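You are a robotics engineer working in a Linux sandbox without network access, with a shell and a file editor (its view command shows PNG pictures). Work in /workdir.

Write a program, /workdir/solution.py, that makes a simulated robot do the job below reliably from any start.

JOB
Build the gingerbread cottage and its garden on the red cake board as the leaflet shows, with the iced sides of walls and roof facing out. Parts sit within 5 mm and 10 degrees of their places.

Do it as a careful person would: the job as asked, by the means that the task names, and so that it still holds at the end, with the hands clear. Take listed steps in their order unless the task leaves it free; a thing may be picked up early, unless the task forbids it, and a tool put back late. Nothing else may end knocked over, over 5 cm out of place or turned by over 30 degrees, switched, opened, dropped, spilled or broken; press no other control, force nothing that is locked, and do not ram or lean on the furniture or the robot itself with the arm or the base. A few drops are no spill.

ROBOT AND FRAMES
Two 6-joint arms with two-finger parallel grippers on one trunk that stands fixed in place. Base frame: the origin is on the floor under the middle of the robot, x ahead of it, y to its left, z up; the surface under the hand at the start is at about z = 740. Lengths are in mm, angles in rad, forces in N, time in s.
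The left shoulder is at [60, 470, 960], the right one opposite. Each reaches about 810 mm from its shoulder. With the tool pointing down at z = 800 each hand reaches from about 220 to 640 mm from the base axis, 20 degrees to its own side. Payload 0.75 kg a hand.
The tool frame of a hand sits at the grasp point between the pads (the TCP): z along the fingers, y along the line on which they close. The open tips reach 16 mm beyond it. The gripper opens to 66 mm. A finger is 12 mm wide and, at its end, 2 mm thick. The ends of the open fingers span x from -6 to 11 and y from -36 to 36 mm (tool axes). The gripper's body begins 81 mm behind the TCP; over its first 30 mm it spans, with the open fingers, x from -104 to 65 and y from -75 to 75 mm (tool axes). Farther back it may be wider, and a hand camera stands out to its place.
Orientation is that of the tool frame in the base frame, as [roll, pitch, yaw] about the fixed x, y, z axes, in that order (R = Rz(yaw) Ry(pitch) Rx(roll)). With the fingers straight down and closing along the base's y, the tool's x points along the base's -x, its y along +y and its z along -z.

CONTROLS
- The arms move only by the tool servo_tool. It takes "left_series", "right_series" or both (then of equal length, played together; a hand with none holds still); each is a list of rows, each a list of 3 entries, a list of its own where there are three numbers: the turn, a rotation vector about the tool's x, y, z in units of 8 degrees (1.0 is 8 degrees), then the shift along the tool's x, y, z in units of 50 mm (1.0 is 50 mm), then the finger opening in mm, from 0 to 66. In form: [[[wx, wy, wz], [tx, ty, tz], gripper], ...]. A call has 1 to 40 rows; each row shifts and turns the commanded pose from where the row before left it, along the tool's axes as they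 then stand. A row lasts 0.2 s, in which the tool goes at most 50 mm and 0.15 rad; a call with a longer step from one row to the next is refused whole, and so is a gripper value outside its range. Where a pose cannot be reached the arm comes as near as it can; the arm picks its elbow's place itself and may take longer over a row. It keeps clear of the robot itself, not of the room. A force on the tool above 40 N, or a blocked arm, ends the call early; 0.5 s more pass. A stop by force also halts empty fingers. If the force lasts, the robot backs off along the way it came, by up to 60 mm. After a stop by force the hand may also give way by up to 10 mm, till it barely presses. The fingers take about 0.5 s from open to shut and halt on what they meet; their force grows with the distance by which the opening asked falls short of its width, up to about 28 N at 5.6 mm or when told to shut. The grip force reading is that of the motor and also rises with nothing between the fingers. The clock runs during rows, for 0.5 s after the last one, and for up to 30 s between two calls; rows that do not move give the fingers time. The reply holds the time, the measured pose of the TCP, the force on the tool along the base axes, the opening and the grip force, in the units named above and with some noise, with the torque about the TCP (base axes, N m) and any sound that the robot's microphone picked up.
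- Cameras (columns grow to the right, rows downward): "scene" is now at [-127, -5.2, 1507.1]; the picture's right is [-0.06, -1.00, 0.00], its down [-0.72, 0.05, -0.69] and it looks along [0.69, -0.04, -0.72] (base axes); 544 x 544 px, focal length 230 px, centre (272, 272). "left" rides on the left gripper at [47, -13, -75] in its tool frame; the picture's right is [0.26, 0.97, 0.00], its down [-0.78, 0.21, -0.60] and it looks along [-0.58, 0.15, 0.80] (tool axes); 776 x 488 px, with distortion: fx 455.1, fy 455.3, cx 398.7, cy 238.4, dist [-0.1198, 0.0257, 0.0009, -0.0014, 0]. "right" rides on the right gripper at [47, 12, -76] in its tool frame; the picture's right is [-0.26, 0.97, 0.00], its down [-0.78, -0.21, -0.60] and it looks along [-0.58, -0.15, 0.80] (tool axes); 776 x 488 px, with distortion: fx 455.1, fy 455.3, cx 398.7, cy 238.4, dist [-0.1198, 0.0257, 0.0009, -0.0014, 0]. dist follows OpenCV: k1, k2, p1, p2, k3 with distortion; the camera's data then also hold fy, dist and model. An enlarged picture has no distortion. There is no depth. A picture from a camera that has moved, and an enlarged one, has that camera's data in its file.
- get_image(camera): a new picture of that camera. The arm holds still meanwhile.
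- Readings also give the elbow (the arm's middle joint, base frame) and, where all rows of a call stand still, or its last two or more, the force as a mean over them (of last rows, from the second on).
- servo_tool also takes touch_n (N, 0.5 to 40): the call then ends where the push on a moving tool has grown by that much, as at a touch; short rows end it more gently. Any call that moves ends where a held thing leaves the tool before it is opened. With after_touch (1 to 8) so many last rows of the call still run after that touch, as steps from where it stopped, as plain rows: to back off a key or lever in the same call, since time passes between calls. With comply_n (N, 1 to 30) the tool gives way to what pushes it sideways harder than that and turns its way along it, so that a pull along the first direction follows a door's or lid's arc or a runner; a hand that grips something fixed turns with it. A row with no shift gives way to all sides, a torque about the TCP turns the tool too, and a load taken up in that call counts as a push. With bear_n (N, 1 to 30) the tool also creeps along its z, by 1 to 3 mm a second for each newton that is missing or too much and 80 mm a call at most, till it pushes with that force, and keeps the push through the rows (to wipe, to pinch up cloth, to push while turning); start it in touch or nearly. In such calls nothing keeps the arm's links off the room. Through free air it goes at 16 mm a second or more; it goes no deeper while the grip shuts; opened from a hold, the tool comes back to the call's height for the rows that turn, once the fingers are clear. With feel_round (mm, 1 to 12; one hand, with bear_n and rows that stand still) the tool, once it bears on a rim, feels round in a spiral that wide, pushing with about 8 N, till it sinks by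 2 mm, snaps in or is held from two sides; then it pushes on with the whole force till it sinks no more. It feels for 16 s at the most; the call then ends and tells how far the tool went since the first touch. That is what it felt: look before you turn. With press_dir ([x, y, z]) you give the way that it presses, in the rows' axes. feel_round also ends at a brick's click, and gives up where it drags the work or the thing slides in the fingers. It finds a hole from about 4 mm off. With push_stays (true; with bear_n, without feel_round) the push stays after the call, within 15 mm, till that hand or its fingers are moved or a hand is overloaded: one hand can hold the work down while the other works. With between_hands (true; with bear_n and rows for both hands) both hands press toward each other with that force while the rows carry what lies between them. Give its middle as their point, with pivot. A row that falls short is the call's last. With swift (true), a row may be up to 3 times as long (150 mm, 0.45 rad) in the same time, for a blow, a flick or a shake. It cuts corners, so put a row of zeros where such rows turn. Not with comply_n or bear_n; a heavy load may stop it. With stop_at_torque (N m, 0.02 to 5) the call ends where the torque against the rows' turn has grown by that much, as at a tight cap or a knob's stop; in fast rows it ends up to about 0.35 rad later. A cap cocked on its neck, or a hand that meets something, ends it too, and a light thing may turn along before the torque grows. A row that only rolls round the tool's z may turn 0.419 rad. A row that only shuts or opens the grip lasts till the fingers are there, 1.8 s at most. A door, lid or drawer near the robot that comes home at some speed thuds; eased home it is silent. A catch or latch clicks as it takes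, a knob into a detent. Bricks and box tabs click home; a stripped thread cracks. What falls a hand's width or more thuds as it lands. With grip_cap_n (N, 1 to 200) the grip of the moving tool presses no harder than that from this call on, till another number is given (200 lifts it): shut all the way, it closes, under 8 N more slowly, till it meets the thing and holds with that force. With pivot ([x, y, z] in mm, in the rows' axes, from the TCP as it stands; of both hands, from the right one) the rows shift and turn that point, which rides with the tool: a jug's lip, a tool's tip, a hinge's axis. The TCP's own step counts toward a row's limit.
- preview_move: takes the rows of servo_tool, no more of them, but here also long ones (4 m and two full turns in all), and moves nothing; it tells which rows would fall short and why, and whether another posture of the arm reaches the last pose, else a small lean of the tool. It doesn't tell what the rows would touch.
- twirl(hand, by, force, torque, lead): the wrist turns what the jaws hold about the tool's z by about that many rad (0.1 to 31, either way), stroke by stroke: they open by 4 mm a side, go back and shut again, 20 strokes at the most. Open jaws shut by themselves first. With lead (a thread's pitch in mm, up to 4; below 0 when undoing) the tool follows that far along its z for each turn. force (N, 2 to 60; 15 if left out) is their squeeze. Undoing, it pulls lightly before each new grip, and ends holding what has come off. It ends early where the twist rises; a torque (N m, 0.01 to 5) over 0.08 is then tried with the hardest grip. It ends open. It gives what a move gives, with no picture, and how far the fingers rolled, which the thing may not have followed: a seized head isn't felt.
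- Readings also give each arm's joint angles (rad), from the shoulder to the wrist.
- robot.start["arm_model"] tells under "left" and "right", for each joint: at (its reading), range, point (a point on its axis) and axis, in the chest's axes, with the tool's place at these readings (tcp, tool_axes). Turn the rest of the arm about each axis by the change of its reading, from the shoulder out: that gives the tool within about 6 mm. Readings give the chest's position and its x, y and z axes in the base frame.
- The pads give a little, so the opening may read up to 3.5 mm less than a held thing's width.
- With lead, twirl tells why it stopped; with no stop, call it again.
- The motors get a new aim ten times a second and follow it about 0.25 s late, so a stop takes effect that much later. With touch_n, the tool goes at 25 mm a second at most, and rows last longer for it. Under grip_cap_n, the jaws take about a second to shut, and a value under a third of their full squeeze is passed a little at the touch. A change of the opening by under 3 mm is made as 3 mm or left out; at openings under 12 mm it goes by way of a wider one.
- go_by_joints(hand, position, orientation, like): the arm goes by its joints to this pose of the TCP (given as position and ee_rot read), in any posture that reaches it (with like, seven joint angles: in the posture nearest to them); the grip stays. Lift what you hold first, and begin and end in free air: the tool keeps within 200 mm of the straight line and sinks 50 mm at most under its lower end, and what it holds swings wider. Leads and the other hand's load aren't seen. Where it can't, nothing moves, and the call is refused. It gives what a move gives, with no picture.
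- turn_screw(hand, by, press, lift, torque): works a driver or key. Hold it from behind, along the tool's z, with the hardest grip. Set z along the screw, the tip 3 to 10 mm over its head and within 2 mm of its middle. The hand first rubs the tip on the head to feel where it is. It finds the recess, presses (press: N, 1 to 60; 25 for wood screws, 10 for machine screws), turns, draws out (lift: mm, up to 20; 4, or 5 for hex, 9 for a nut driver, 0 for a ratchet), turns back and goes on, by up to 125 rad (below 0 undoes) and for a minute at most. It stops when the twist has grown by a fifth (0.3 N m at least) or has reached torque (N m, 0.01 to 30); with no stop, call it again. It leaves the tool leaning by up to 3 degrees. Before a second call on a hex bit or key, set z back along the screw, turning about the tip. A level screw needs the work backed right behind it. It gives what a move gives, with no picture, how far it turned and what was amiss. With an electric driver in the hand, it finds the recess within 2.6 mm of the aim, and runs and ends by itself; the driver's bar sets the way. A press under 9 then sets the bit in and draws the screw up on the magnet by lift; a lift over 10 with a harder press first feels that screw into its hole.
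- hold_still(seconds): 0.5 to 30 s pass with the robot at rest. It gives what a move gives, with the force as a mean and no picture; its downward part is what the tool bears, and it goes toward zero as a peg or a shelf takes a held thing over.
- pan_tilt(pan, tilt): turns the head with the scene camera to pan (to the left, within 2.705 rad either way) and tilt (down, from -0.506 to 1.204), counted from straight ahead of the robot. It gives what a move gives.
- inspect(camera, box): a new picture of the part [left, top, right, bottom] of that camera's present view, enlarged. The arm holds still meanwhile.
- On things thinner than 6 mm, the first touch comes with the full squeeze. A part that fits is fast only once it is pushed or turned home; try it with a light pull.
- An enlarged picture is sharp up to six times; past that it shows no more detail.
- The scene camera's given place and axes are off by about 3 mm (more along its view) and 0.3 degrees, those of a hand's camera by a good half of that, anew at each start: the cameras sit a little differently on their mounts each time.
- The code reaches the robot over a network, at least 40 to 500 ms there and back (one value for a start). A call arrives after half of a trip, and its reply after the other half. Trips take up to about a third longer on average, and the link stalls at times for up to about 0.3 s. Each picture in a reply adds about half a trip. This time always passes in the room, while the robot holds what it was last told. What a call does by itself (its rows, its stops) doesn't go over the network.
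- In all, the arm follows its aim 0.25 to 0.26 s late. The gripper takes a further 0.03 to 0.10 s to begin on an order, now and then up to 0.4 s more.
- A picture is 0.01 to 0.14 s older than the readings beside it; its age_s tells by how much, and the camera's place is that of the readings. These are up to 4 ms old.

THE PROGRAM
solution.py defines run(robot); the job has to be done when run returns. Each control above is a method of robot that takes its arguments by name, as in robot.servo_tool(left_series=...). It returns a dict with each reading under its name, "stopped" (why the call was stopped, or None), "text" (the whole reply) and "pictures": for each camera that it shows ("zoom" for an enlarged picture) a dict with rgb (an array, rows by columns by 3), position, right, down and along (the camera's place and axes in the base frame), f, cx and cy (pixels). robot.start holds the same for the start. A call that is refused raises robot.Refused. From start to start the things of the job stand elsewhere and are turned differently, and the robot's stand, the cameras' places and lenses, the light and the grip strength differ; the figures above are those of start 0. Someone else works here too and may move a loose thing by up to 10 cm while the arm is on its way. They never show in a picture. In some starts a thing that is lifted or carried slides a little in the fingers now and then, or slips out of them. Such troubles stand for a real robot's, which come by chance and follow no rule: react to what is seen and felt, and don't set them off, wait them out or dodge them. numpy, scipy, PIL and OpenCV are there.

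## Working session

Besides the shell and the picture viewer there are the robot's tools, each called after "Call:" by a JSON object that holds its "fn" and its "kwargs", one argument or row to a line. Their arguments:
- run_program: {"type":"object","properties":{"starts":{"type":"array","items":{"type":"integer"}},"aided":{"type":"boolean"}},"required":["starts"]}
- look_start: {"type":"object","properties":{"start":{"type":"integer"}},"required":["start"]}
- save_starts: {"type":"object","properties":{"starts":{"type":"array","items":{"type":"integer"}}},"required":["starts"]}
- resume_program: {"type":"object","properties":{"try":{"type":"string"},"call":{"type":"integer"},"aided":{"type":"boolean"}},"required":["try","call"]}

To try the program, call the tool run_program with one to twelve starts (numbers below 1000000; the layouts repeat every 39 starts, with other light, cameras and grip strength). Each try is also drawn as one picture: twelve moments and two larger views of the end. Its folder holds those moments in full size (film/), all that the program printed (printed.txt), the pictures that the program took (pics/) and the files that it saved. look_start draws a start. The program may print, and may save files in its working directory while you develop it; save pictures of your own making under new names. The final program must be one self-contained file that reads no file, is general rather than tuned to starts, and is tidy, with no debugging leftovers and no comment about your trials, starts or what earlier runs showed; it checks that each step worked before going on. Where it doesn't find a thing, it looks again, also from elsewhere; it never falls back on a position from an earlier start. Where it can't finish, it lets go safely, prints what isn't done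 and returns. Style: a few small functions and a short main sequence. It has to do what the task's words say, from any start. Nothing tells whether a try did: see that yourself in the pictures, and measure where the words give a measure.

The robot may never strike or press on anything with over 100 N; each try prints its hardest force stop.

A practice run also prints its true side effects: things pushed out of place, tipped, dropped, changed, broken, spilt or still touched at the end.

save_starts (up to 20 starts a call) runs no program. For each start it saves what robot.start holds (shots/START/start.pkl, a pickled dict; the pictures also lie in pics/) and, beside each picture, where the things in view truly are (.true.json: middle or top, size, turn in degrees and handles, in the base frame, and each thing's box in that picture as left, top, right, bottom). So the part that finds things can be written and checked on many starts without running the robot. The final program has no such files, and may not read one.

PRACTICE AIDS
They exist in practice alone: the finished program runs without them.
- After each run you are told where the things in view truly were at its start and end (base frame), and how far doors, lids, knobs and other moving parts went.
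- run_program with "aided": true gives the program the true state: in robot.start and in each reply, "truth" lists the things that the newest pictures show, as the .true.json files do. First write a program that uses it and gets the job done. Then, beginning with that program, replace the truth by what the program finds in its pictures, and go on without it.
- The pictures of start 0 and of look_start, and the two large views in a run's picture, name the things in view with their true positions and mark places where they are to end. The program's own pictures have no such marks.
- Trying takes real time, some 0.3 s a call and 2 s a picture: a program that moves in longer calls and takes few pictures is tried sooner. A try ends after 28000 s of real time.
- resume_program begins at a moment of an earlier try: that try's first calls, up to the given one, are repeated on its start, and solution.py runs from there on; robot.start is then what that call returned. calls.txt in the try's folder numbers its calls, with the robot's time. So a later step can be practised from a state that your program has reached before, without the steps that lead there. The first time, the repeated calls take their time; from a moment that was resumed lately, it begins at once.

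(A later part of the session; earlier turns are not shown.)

```bash
cd /workdir; ls; wc -l src/*; cat src/g_skills.py
```

```text
dev
pics
runs
shots
solution.py
src
start0
tmp
  127 src/a_geometry.py
  298 src/b_shapes.py
  413 src/c_vision.py
  179 src/d_hand.py
  281 src/e_plan.py
  327 src/f_bench.py
  339 src/g_skills.py
 1964 total


# ---------------------------------------------------------------- skills

IN_REACH = 445
Gait = namedtuple('Gait', 'stride pace lift')
DRAWING, CARRYING, CREEPING = Gait(18, 5, -1.5), Gait(22, 5, 9), Gait(150, 2, 0)


def foot(part, site):
    """The points of a part that go into a site first."""
    heights = part.shape.cloud @ site.way_out
    return thinned(part.shape.cloud[heights < heights.min() + 5], 6)


def misfit(part, site):
    """How high each point of a part's foot is over its seat, and how far the foot is off its way in."""
    points = foot(part, site)
    offsets = apply(inv(upright_seat(part, site)) @ part.pose, points) - points
    heights = offsets @ site.way_out
    return heights, norm(offsets - np.outer(heights, site.way_out), axis=1).max()


def upright_seat(part, site, height=0):
    """The pose at this height over a seat; a round part keeps its turn about its own axis."""
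    seat = site.seat(height)
    return frame(seat[:3, 2], part.pose[:3, 0], seat[:3, 3]) if part.is_round else seat


def tool_over(site, part, hand, height):
    return upright_seat(part, site, height) @ inv(part.pose) @ hand.pose


def is_seated(bench, part, site):
    if not part.parent or bench.holder(part):
        return False
    if part.is_round:
        heights, aside = misfit(part, site)
        return heights.max() < 3.2 and aside < 4 and part.pose[2, 2] > 0.98
    middle = shift(*part.shape.middle)
    distances, degrees = gap(site.pose @ part.turns @ middle, part.pose @ middle)
    return distances.min() < 4.2 and degrees.min() < 6.5


def see(bench, part, hands, leeway=None):
    if bench.look(part, hands, leeway) < DOUBTFUL:
        raise Setback(f'the {part.name} is not where it was thought to be')


def approach(bench, part, hold, onlookers):
    """Brings open fingers from their standoff round a part by sight."""
    hand, play = hold.hand, min((hold.opening - hold.width) / 4, 2)
    sag, planned = hand.sag, part.points
    for back in (22, *((14, 12) if play < 2 else ()), 0, 0, 0):
        see(bench, part, [hand, *onlookers])
        distance, degrees = gap(hand.pose @ shift(*PAD), part.pose @ hold.tool @ shift(*PAD))
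        is_blocked = hand.pressing(sag) > 11.5
        if distance < (4.5 if is_blocked else play) and degrees < 4:
            return
        if is_blocked and distance < 10 or not onlookers and part.strayed(planned) > 7:
            raise Setback(f'the {part.name} does not lie as it was thought to')
        hand.home_in(part.pose @ hold.tool @ shift(z=-back))


def close_on(bench, part, hold, onlookers=()):
    """Goes to a part and shuts the fingers on it; backs away where that fails."""
    hand = hold.hand
    hand.hold = hold
    hand.grip(hold.opening)
    bench.travel(hand, part.pose @ hold.tool @ shift(z=-STANDOFF))
    standoff = hand.pose
    try:
        approach(bench, part, hold, onlookers)
        hand.grip(0)
        if not hold.width - 4 < hand.opening < hold.width + 3:
            raise Setback(f'the fingers missed the {part.name}')
    except Setback:
        hand.grip(hold.opening)
        hand.steer(standoff)
        raise


def take(bench, part, hold, onlookers=()):
    close_on(bench, part, hold, onlookers)
    hand = hold.hand
    hand.load, hand.pinch.local = part, shift(*PAD)
    part.put(hand.pose @ inv(hold.tool), hand.pinch)


def let_go(hand):
    """Opens the fingers and draws them away."""
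    hand.load = None
    hand.grip(hand.hold.opening)
    hand.steer(hand.pose @ shift(z=-STANDOFF))


def pick_up(bench, part, hold):
    lift, part.home = way_out(part), (part.parent, part.local)
    take(bench, part, hold)
    hold.hand.steer(shift(*lift) @ hold.hand.pose)


def hand_over(bench, part, meeting, hold):
    giver = hold.hand.other
    bench.travel(giver, meeting)
    see(bench, part, [giver])
    take(bench, part, hold, [giver])
    let_go(giver)


def line_up(bench, part, hand, site, hands):
    """Brings a part's foot just over the mouth of a site, and tells whether it is near enough to go on."""
    for above in (12, 6, 4, 4, 4, 4, 4):
        points = apply(inv(hand.pose) @ part.pose, foot(part, site))
        hand.home_in(tool_over(site, part, hand, site.stroke + above), points, site.pose[:3, :3] @ site.way_out)
        see(bench, part, hands)
        heights, aside = misfit(part, site)
        if aside < site.play and heights.mean() < site.stroke + 8:
            break
    return aside < site.play + 2


def dip(bench, part, hand, site, hands):
    """Lines a stick up and dips it into its bore by the shoulder alone, so that it strays only along a known arc."""
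    swing = np.eye(6)[1] / 1000
    rise = (tool_pose(hand.side, hand.angles - swing) @ inv(hand.pose) @ part.pose - part.pose)[:3, 3]
    mouth = Site(site.parent, site.local @ shift(z=site.stroke - 1.5), 1.5, unit(rise) @ site.pose[:3, :3], site.play)
    line_up(bench, part, hand, mouth, hands)
    hand.follow([hand.angles + swing * (misfit(part, mouth)[0].mean() + 4) / norm(rise)], pace=4)
    see(bench, part, hands)
    heights, aside = misfit(part, site)
    return heights.mean() < site.stroke - 1 and aside < 2.5


def lower(bench, part, hand, site, hands):
    """Lowers a part in steps, with a look and a correction at each. Tells whether it got deep enough to settle."""
    (heights, aside), stalls, enough = misfit(part, site), 0, np.clip(0.55 * site.stroke, 2.2 + site.play, 7)
    while (heights.mean() > 2 or heights.max() > min(enough, 4.5)) and stalls < 3 and aside < 4:
        before = heights.mean()
        height = max(before - (6 if stalls else 22), -1)
        hand.steer(tool_over(site, part, hand, height), pace=5)
        see(bench, part, hands)
        heights, aside = misfit(part, site)
        if heights.mean() > min(height + 4, before - 2):
            stalls += 3 if heights.mean() > site.stroke - 1.5 else 1
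    return aside < 4 and heights.max() <= enough


def enter(bench, part, hand, site, hands):
    """Gets a held part from over a site down into it, and starts afresh where it catches."""
    sag, step = hand.sag, (bench, part, hand, site, hands)
    for _ in range(3):
        if (dip if site.play < 0.75 else line_up)(*step) and lower(*step):
            return
        hand.unwind(sag)
    raise Setback(f'the {part.name} has caught on its way in')


def ease_in(bench, part, hand, site):
    """Sets a held part into a site by sight and lets go."""
    bench.travel(hand, site.seat(site.stroke + HOVER) @ inv(part.pose) @ hand.pose)
    hands = bench.watch(part, tool_over(site, part, hand, site.stroke / 2))
    try:
        see(bench, part, hands)
        enter(bench, part, hand, site, hands)
    except Setback:
        hand.steer(tool_over(site, part, hand, site.stroke + HOVER))
        raise
    part.put(part.pose, site.parent)
    let_go(hand)
    see(bench, part, hands, JUST_LET_GO)


def set_down(bench, hand):
    """Lays a held part as low as it will lie on a bare spot of the tray."""
    part, obstacles = hand.load, Obstacles(bench.bodies(hand))
    held, spots = inv(hand.pose) @ part.pose, bench.tray.centre + RANDOM.uniform(-90, 90, (8000, 3))
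    tools, load = pose(Rotation.random(len(spots), RANDOM).as_matrix(), spots), apply(held, thinned(part.shape.cloud, 9))
    tools[:, 2, 3] += TABLE + PLATE + 2 - apply(tools, load)[..., 2].min(1)
    costs = hand.strain(tools) + hand.strain(shift(z=LIFT) @ tools) + apply(tools @ held, [part.shape.middle])[:, 0, 2] / 8
    for tool in tools[np.argsort(costs)[:np.isfinite(costs).sum()]]:
        if obstacles.room(apply(shift(z=6) @ tool, load), 0) > 6 and obstacles.room(*hand.hull(tool, hand.hold.opening)) > 1:
            bench.travel(hand, shift(z=LIFT) @ tool)
            hand.steer(tool, pace=5)
            part.put(part.pose, bench.tray)
            return let_go(hand)


def notice_losses(bench):
    """Fingers that have shut fully have lost their part. It is first looked for where it came from."""
    for hand in bench.hands:
        if hand.load and hand.opening < 1.5:
            if hand.load.rides_on(hand):
                hand.load.parent, hand.load.local = hand.load.home
            hand.load = None
            hand.steer(shift(z=30) @ hand.pose)


def advance(bench, part, site):
    """Takes a part one stage nearer to a site."""
    holder = bench.holder(part)
    plan, site = bench.plan(part, site)
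    bench.park(plan.hold.hand.other)
    if not holder:
        return pick_up(bench, part, plan.hold)
    part.put(holder.pose @ inv(plan.hold.tool), holder.pinch)
    return hand_over(bench, part, plan.meeting, plan.taker) if plan.taker else ease_in(bench, part, holder, site)


@contextmanager
def retrying(bench):
    try:
        yield
    except bench.troubles as trouble:
        print(f'Setback: {trouble}.')


def install(bench, part, site):
    """Works on a part till it is seen to sit in a site. After a setback it looks more closely."""
    setbacks, is_upset = 0, False
    for _ in range(25):
        try:
            notice_losses(bench)
            if is_upset and setbacks % 4 == 0 and bench.holder(part):
                set_down(bench, bench.holder(part))
            bench.find(part, closely=is_upset)
            if is_seated(bench, part, site):
                return
            advance(bench, part, site)
            is_upset = False
        except bench.troubles as trouble:
            print(f'Setback: {trouble}.')
            setbacks, is_upset = setbacks + 1, True
            if setbacks > 10:
                break
    raise Setback(f'the {part.name} could not be set in its place')


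def drag(bench, plate, goal, gait):
    """Slides a plate by a handle in strides, and bears its front up or down by the gait's lift meanwhile."""
    hold = bench.handle(plate, goal)
    hand = hold.hand
    bench.park(hand.other)
    close_on(bench, plate, hold)
    start, sag, end = hand.pose, hand.sag, goal @ inv(plate.pose) @ hand.pose
    try:
        for tool in [start, start, *straight(start, end, int(gap(start, end)[0] / gait.stride) + 2)]:
            hand.steer(shift(z=gait.lift) @ tool, gait.pace)
        hand.steer(end, gait.pace)
        hand.unwind(sag, rows=10)
    finally:
        plate.local = shift(*(hand.pose - start)[:2, 3]) @ plate.local
        let_go(hand)


def clear_way(bench, plate, goal):
    """Puts up the loose parts that a plate would meet on its way to a goal."""
    ways = np.linspace(0, (goal - plate.pose)[:3, 3], 10)
    for part in bench.parts:
        if part.parent is bench.table and bench.lies_on(plate, part.centre - ways, part.shape.radius + 5).any():
            install(bench, part, next(filter(bench.is_free, part.stopovers), part.site))


def slide(bench, plate, x, gait, slack=20):
    """Slides a plate over the table to this distance from the robot, but no farther off than it stood at first."""
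    goal = shift(min(x - plate.site.pose[0, 3], 0)) @ plate.site.pose
    for _ in range(6):
        with retrying(bench):
            bench.park(*bench.hands)
            bench.find_plate(plate)
            if gap(plate.pose, goal)[0] < slack:
                return
            clear_way(bench, plate, goal)
            drag(bench, plate, goal, gait)
    print(f'The {plate.name} would not slide to its place.')


def install_all(bench, parts):
    for part in parts:
        install(bench, part, part.site)


def all_stand(bench, parts):
    for part in parts:
        with retrying(bench):
            bench.find(part)
    return all(is_seated(bench, part, part.site) for part in parts)


def plant(bench, parts, pushes=4):
    """Sets the garden's parts with the board in reach, and eases that back. Where one tips on the way, it begins anew."""
    board = bench.board
    slide(bench, board, IN_REACH, DRAWING, slack=15)
    install_all(bench, parts)
    if not pushes:
        return print('The board stays drawn near, since the garden tips when it is pushed back.')
    slide(bench, board, max(board.pose[0, 3], board.site.pose[0, 3] - 25), CREEPING)
    if not all_stand(bench, parts):
        plant(bench, parts, pushes - 1)


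def build(bench):
    """Follows the leaflet. The board is drawn by its front rings, so their gumdrops come when it is back."""
    parts = bench.parts
    all_stand(bench, parts)
    slide(bench, bench.board, IN_REACH, DRAWING, slack=15)
    install_all(bench, parts[:2])
    slide(bench, bench.rack, IN_REACH, DRAWING)
    install_all(bench, parts[2:8])
    slide(bench, bench.rack, np.inf, CARRYING)
    plant(bench, parts[8:-2])
    install_all(bench, parts[-2:])
    with retrying(bench):
        bench.park(*bench.hands)
    install_all(bench, [part for part in parts if not any(part in other.site.bearers for other in parts)])


def finish(bench):
    """Empties and parks the hands, and tells what isn't done."""
    for hand in bench.hands:
        with suppress(*bench.troubles):
            if hand.load:
                set_down(bench, hand)
        with suppress(*bench.troubles):
            bench.park(hand)
    missing = [part.name for part in bench.parts if not is_seated(bench, part, part.site)]
    print('Not in place: ' + ', '.join(missing) + '.' if missing else 'All parts are in their places.')


def run(robot):
    bench = Bench(robot)
    try:
        bench.survey()
        for hand in bench.hands:
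            bench.calibrate(hand)
        build(bench)
    except bench.troubles as trouble:
        print(f'Stopped: {trouble}.')
    finish(bench)
```

```bash
cd /workdir; cat src/f_bench.py
```

```text
# ---------------------------------------------------------------- the table and what is on it

SIGHT = 105


def plates(table):
    """The cake board, the rack and the tray, each with the rings or the holder by which it can be drawn."""
    board, rack, tray = board_shape(), rack_shape(), tray_shape()
    return [Part(name, shape, grasps, Site(table, np.eye(4), 0), leeway=2 * ON_TABLE) for name, shape, grasps in (
        ('board', board, handles([RING_PLACES[2] @ shift(y=-30)], 42)),
        ('rack', rack, handles(RACK_SLOTS[:2], 18)),
        ('tray', tray, handles([TRAY_RINGS[1] @ shift(y=25)], 33)))]


def batch(name, shape, grasping, sites, holders=(), edges=(), spares=(), **more):
    """Parts of one kind, one for each site. Those without a holder to start in have to be found."""
    grasps = grasping(shape, *edges)
    parts = [Part(name, shape, grasps, site, [*spares, *holders], **more) for site in sites]
    for part, holder in zip(parts, holders):
        part.parent, part.local = holder.parent, holder.local
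    return parts


def sites(plate, places, stroke=0, **more):
    return [Site(plate, place, stroke, **more) for place in places]


def cottage(board, rack):
    """The parts of the cottage, in the leaflet's order."""
    sides, ends = HOUSE @ turn(Z, [180, 0]), HOUSE @ turn(Z, [-90, 90]) @ shift(y=-45)
    slopes = sides @ shift(z=PEAK) @ turn(X, SLOPE - 90) @ shift(y=-3, z=-91.7)
    slots = [Site(rack, place, depth) for place, depth in zip(RACK_SLOTS, RACK_DEPTHS)]
    walls = batch('side wall', wall_shape(), cookie_grasps, sites(board, sides @ shift(y=-45), 9), slots[:2],
                  edges=(56.8, (42, 50, 58), 16.3, 3.5))
    front, back = sites(board, ends, 66, bearers=walls)
    edges = (56.8, (10, 17, 24), 16.3, 3.5)
    gables = (batch('door gable', gable_shape(True), cookie_grasps, [front], slots[4:5], edges)
              + batch('window gable', gable_shape(False), cookie_grasps, [back], slots[5:], edges))
    door = batch('door', door_shape(), cookie_grasps, sites(board, [DOOR_PLACE], 11.5), sites(rack, [RACK_DOOR], 12.8),
                 edges=(0, (10, 22), 24, 14), spares=sites(board, FENCE_PLACES, 11.5), alike=2)
    roofs = batch('roof panel', roof_shape(), cookie_grasps, sites(board, slopes, 10, way_out=-Y, bearers=gables),
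                  slots[2:4], edges=(57.3, [47.7], 15.5, 4.5))
    ridge = sites(board, [HOUSE @ shift(z=PEAK - 4.8) @ ACROSS], 12, bearers=roofs)
    chimney = batch('chimney', chimney_shape(), chimney_grasps, ridge, sites(rack, [RACK_CHIMNEY], 6), alike=2)
    return walls + gables + door + roofs + chimney


def garden(board, tray):
    """The parts of the garden, in the leaflet's order."""
    slots, beds = sites(board, FENCE_PLACES, 11.5), sites(board, RING_PLACES, 5.5, play=0.8)
    cones, rings = sites(tray, TRAY_CONES, 16.3, play=0.7), sites(tray, TRAY_RINGS, 4.2, play=0.8)
    headings = turn(Z, np.arange(0, 360, 30))
    lollipop_rests = headings @ shift(20, 0, 10.7) @ turn(Y, 81) @ shift(z=-52.5)
    gumdrop_rests = [shift(), *headings @ shift(z=8.6) @ turn(Y, 92) @ shift(z=-10)]
    return (batch('tree', tree_shape(), cookie_grasps, sites(board, TREE_PLACES, 12), sites(tray, TRAY_TREES[::-1], 12.5),
                  edges=(0, [8], 18, 14), spares=slots, alike=2)
            + batch('lollipop', lollipop_shape(), lollipop_grasps, sites(board, LOLLIPOP_PLACES, 16.3, play=0.7),
                    spares=cones, rests=lollipop_rests, alike=18)
            + batch('fence', fence_shape(), cookie_grasps, slots, sites(tray, TRAY_FENCES[::-1], 12.5),
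                    edges=(0, (10, 20), 54, 11), spares=slots, alike=2)
            + batch('purple gumdrop', gumdrop_shape(PURPLE), gumdrop_grasps, beds[:2], spares=rings,
                    rests=gumdrop_rests, alike=18)
            + batch('yellow gumdrop', gumdrop_shape(YELLOW), gumdrop_grasps, beds[2:], spares=rings,
                    rests=gumdrop_rests, alike=18))


class Bench:
    """The robot and its model of the table."""

    def __init__(self, robot):
        self.troubles = Setback, robot.Refused
        self.hands = left, right = Hand(robot, 'left'), Hand(robot, 'right')
        left.other, right.other = right, left
        self.eye = Camera(robot, 'scene', None, camera_pose(robot.start['pictures']['scene']))
        self.table = Body('table')
        self.board, self.rack, self.tray = self.plates = plates(self.table)
        self.fixtures = [Body('trunk', Shape(box(60, 180, -600, 600, 825, 835, DARK), 12), sharp=False),
                         Body('leaflet', leaflet_shape(), sharp=False)]
        self.parts = cottage(self.board, self.rack) + garden(self.board, self.tray)

    def bodies(self, *left_out):
        """All that has been found, but for these bodies."""
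        arms = [piece for hand in self.hands if hand not in left_out for piece in hand.pieces()]
        things = [thing for thing in self.plates + self.parts if thing.parent and self.holder(thing) not in left_out]
        return arms + [thing for thing in things if thing not in left_out] + self.fixtures

    def holder(self, part):
        return next((hand for hand in self.hands if hand.load is part), None)

    def is_free(self, site):
        resting = [part for part in self.parts if part.parent and not self.holder(part)]
        return all(norm((part.centre - site.pose[:3, 3])[:2]) > 25 for part in resting)

    def clearings(self, part, obstacles):
        """Sites on the barest spot of the tray, one for each pose in which a part can rest there."""
        spots = level(list(itertools.product(range(-110, 111, 10), range(-90, 91, 10))), 0)
        tall = obstacles.tree.data[obstacles.tree.data[:, 2] > TABLE + PLATE + 6]
        rooms, _ = cKDTree(tall[:, :2]).query(apply(self.tray.pose, spots)[:, :2])
        spot = spots[rooms.clip(max=part.shape.radius + 25).argmax()]
        return [Site(self.tray, shift(*spot) @ rest, 0, rest[2, :3], play=4) for rest in part.rests]

    def plan(self, part, site, least=2.5):
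        """The best way to get a part to a site, or else to a stopover on the way there."""
        hand, obstacles = self.holder(part), Obstacles(self.bodies(part, *self.hands))
        planner = Planner(part, self.hands, obstacles, self.board.centre * (1, 0.5, 1) + (-65, 0, 50), least)
        leg = partial(planner.from_hold, hand) if hand else partial(planner.from_rest, planner.starts(part.pose, way_out(part)))
        stops = [*filter(self.is_free, part.stopovers), *self.clearings(part, obstacles)]
        plan, end = leg(site), site
        total = plan.cost
        for stop in stops:
            if total > DETOUR + (1 if part.is_round else 4) and (first := leg(stop)).cost < total:
                cost = first.cost + planner.onward(stop, site, stops)
                if cost < total:
                    plan, end, total = first, stop, cost
        if np.isfinite(total):
            return plan, end
        if least < 0:
            raise Setback(f'no way to bring the {part.name} to its place')
        return self.plan(part, site, least - 1)

    def handle(self, plate, goal):
        """The best hold by which to slide a plate to a goal."""
        obstacles, grasps = Obstacles(self.bodies(plate, *self.hands)), plate.grasps
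        costs = [access(hand, plate.pose[None], grasps, LIFT * Z, obstacles, 2.5)[0] + hand.strain(goal @ grasps.tools)
                 for hand in self.hands]
        plan = cheapest(map(grasps.plan, self.hands, costs))
        if not np.isfinite(plan.cost):
            raise Setback(f'no hold on the {plate.name}')
        return plan.hold

    def travel(self, hand, tool, attempts=3):
        goal = hand.angles_for(tool)
        try:
            if abs(goal - hand.angles).max() > 0.06:
                hand.follow(route(hand, goal, Obstacles(self.bodies(hand))), pace=38)
        except Shortfall:
            if attempts == 1:
                raise
            self.travel(hand, tool, attempts - 1)

    def park(self, *hands):
        for hand in hands:
            self.travel(hand, frame(-Z, -X, SHOULDER[hand.side] + (240, 0, 50)))

    def find_plate(self, plate):
        view = self.eye.snap(plate.centre, 200)
        if careful_fit([view], self.bodies(), {plate: 10 * ON_TABLE}, plate).support(plate) < LIKELY:
            raise Setback(f'the {plate.name} is not to be seen')
        return view

    def survey(self):
        """Finds the board by its colour and the two plates beside it, and lines up the head's camera."""
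        self.park(*self.hands)
        view = self.eye.snap((480, 0, TABLE), 450)
        spots = view.spots(patches(colour_map(view, self.fixtures[:1], RED))[0], view.depths(self.fixtures[:1]) - 14)
        middle = np.append((spots.min(0) + spots.max(0))[:2] / 2, TABLE + PLATE)
        for plate, side in zip(self.plates, (0, 1, -1)):
            plate.put(shift(*middle + side * 287 * Y - abs(side) * 10 * X), self.table)
        self.fixtures[1].local = shift(*middle)
        views = [self.find_plate(plate) for plate in self.plates]
        Fit(views, self.bodies(), {self.eye: (3, 3, 5, 0.3, 0.3, 0.3)} | dict.fromkeys(self.plates, 3 * ON_TABLE), rough=())
        for plate in self.plates:
            plate.site.local = plate.local

    def calibrate(self, hand):
        """Finds an arm's bias and how its camera sits."""
        self.travel(hand, frame(-Z, -X, SHOULDER[hand.side] * (0, 0.4, 1) + (self.board.centre[0] - 150) * X))
        views = [self.eye.snap(hand.fingers[0].centre, SIGHT), hand.camera.snap(hand.pose[:3, 3], SIGHT)]
        for doubt in (3, 1):
            careful_fit(views, self.bodies(), {hand: doubt * BIAS_SIGMA, hand.camera: (1.5, 1.5, 1.5, 0.05, 0.05, 0.05)},
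                        hand.fingers[0])
        self.park(hand)

    def snaps(self, body, hands):
        radius = max(body.shape.radius, SIGHT)
        return [camera.snap(body.centre, radius) for camera in [self.eye] + [hand.camera for hand in hands]]

    def look(self, part, hands, leeway=None):
        """Fits the hands, the part and what lies round it to new pictures. Tells the part's support."""
        holder, free = self.holder(part), {hand: hand.doubt * BIAS_SIGMA for hand in hands}
        if not holder:
            free[part] = part.leeway if leeway is None else leeway
        elif part.is_round:
            free[holder.pinch] = (2, 0.3, 2) + (3 * holder.doubt,) * 3
        else:
            holder.level_load()
            free[holder.pinch] = (2, 0.3, 2, 0.5, 3, 0.5)
        near = {body: np.repeat([0.4, 0.6], 3) for body in part.site.bearers if norm(body.centre - part.centre) < 150}
        near |= {plate: 0.5 * ON_TABLE for plate in self.plates if 0 < norm(plate.centre - part.centre) < 190}
        fit = careful_fit(self.snaps(part, hands), self.bodies(), free, part, near)
        for hand in hands:
            hand.doubt = 0.3
        return fit.support(part)

    def viewpoint(self, hand, part, clear_of=()):
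        """The pose of a free hand in which its camera adds most to what the head sees of a part."""
        centre, obstacles = part.centre, Obstacles([*self.bodies(hand), *clear_of])
        ways = RANDOM.normal(size=(6000, 3))
        ways[:, 2] = abs(ways[:, 2]) + 0.4
        eyes = centre + unit(ways) * RANDOM.uniform(240, 420, (6000, 1))
        tools = frame(centre - eyes, RANDOM.normal(size=eyes.shape), eyes) @ inv(hand.camera.local)
        strains = hand.strain(tools)
        tools = tools[np.argsort(strains + RANDOM.random(6000))[:min(np.isfinite(strains).sum(), 80)]]
        points, margins = hand.hull(tools, np.full(len(tools), WIDE_OPEN))
        tools = tools[obstacles.room(points[:, ::4], margins[::4], 45) >= 45][:20]
        free, blurs = {part: np.full(6, 3.0), hand: BIAS_SIGMA}, []
        for tool in tools:
            hand.show(joints_for(hand.side, tool), WIDE_OPEN)
            views = [camera.foresee(centre, SIGHT) for camera in (self.eye, hand.camera)]
            rates = np.concatenate([Outline(view, self.bodies(), 4).rates(free) for view in views])
            blurs.append(np.diag(inv(rates.T @ rates + np.eye(12)))[:6].sum())
        hand.show(hand.angles, hand.opening)
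        return tools[np.argmin(blurs)] if blurs else None

    def watch(self, part, foreseen=None):
        """Brings a free hand's camera to bear on a part, as it will be with its holder in the foreseen pose.

        Gives the hands that see it.
        """
        holder, clear_of = self.holder(part), []
        hand = holder.other if holder else min(self.hands, key=lambda hand: norm(SHOULDER[hand.side] - part.centre))
        if foreseen is not None:
            clear_of = [Body(piece.name, piece.shape, None, piece.pose) for piece in holder.pieces()]
            holder.show(holder.angles_for(foreseen), holder.opening)
        tool = self.viewpoint(hand, part, clear_of)
        hand.other.show(hand.other.angles, hand.other.opening)
        if tool is not None:
            if not holder:
                self.park(hand.other)
            hand.grip(WIDE_OPEN)
            self.travel(hand, tool)
        return [hand] * (tool is not None) + [holder] * bool(holder)

    def views_of_table(self):
        """Pictures of the whole table, from the head first and then from the hands."""
        self.park(*self.hands)
        yield self.eye.snap(self.board.site.pose[:3, 3], 450)
        for plate in self.plates[::-1]:
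            for hand in self.watch(plate):
                self.look(plate, [hand])
                yield hand.camera.snap(plate.centre, 300)

    def sightings(self, part, view):
        """Spots on the table where a view shows a part's colour that the model doesn't account for."""
        depths = view.depths(self.bodies(part)) - 0.6 * part.shape.radius
        found = [view.spots(patch, depths).mean(0) for patch in patches(colour_map(view, self.bodies(part), part.shape.colour))]
        return [spot for spot in found if (abs(spot - self.board.site.pose[:3, 3] + 45 * X) < (235, 550, 130)).all()][:3]

    def lies_on(self, plate, points, margin=-3):
        return (abs(apply(inv(plate.pose), points)[..., :2]) < plate.shape.edges.max((0, 1))[:2] + margin).all(-1)

    def clearance(self, part):
        """How far a part is over what lies under it; below zero where it would sink in."""
        floor = TABLE + PLATE * np.any([self.lies_on(plate, part.points) for plate in self.plates], 0)
        return (part.points[:, 2] - floor).min()

    def steadiness(self, part):
        """Favours resting poses that lie low."""
        height = apply(part.pose, part.shape.heart)[2] - TABLE - min(self.clearance(part), 0)
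        return 1 if self.holder(part) else np.exp(-height / 16)

    def recognise(self, part, views, spot, former):
        """Gives a part the pose near a spot that suits the views best, and tells its support."""
        heart, pivot = shift(*part.shape.heart), Body('pivot')
        silhouette = Silhouette(views, self.bodies(part), part.shape)
        found, starts, fits = silhouette.guesses(spot), [former @ heart], []
        for guess in [frame(Z, found[0, :3, 0], found[0, :3, 3]), *found]:
            distances, degrees = gap(guess @ part.turns[:, None], np.array(starts))
            if len(starts) < 30 and ((distances > 8) | (degrees > 22)).all():
                starts.append(guess)
        part.parent, part.local = pivot, inv(heart)
        hands = {view.camera.parent: 0.3 * BIAS_SIGMA for view in views[1:]}
        before = snapshot(hands)
        for pivot.local in starts:
            restore(before)
            fit = Fit(views, self.bodies(), {pivot: (2, 2, 2, 6, 6, 6)}, hands, rough=(8, 4)[part.is_round:])
            merit = max(fit.evidence(part), 0.1) * silhouette.cover(pivot.local[None], 0.7)[0] * self.steadiness(part)
            fits.append((merit * (1 if fits else 1.2), fit))
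        best = max(fits, key=lambda pair: pair[0])[1]
        restore(best.state)
        return best.support(part)

    def identify(self, part, spot):
        """Looks at a spot from two sides, and tells whether the part is there."""
        holder, where, parent = self.holder(part), part.pose, part.parent
        if norm(part.centre - spot) > 30:
            part.put(shift(*spot - part.shape.middle), self.table)
        try:
            hands = self.watch(part)
            views = self.snaps(part, hands)
            careful_fit(views, self.bodies(part), {hand: hand.doubt * BIAS_SIGMA for hand in hands}, self.board)
            if self.recognise(part, views, spot, where) < (DOUBTFUL if holder else LIKELY):
                return False
            bases = [plate for plate in self.plates if self.lies_on(plate, apply(part.pose, part.shape.heart))]
            fall = self.clearance(part) if abs(self.clearance(part)) < 3.5 and not holder else 0
            where, parent = shift(z=-fall) @ part.pose, holder.pinch if holder else (bases + [self.table])[0]
            return True
        finally:
            part.put(where, parent)

    def confirms(self, part):
        """Whether a new look bears out where a part is. The farther that moves it, the clearer it has to be."""
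        holder, before, points = self.holder(part), snapshot([part]), part.points
        support = self.look(part, [holder] if holder else [])
        if support > min(LIKELY + 0.15 * part.is_round + (0 if holder else part.strayed(points) / 40), 0.7):
            return True
        restore(before)

    def find(self, part, closely=False):
        """Makes sure of where a part is: where it was thought to be, or else anywhere on the table."""
        holder, is_quick = self.holder(part), part.parent and not closely
        if is_quick and self.confirms(part):
            return
        if part.parent and not holder:
            self.park(*self.hands)
            for plate in self.plates:
                self.find_plate(plate)
        if part.parent and (is_quick and self.confirms(part) or self.identify(part, part.centre)):
            return
        if not holder:
            part.parent = None
            for view in self.views_of_table():
                if any(self.identify(part, spot) for spot in self.sightings(part, view)):
                    return
        raise Setback(f'the {part.name} is not to be found')
```

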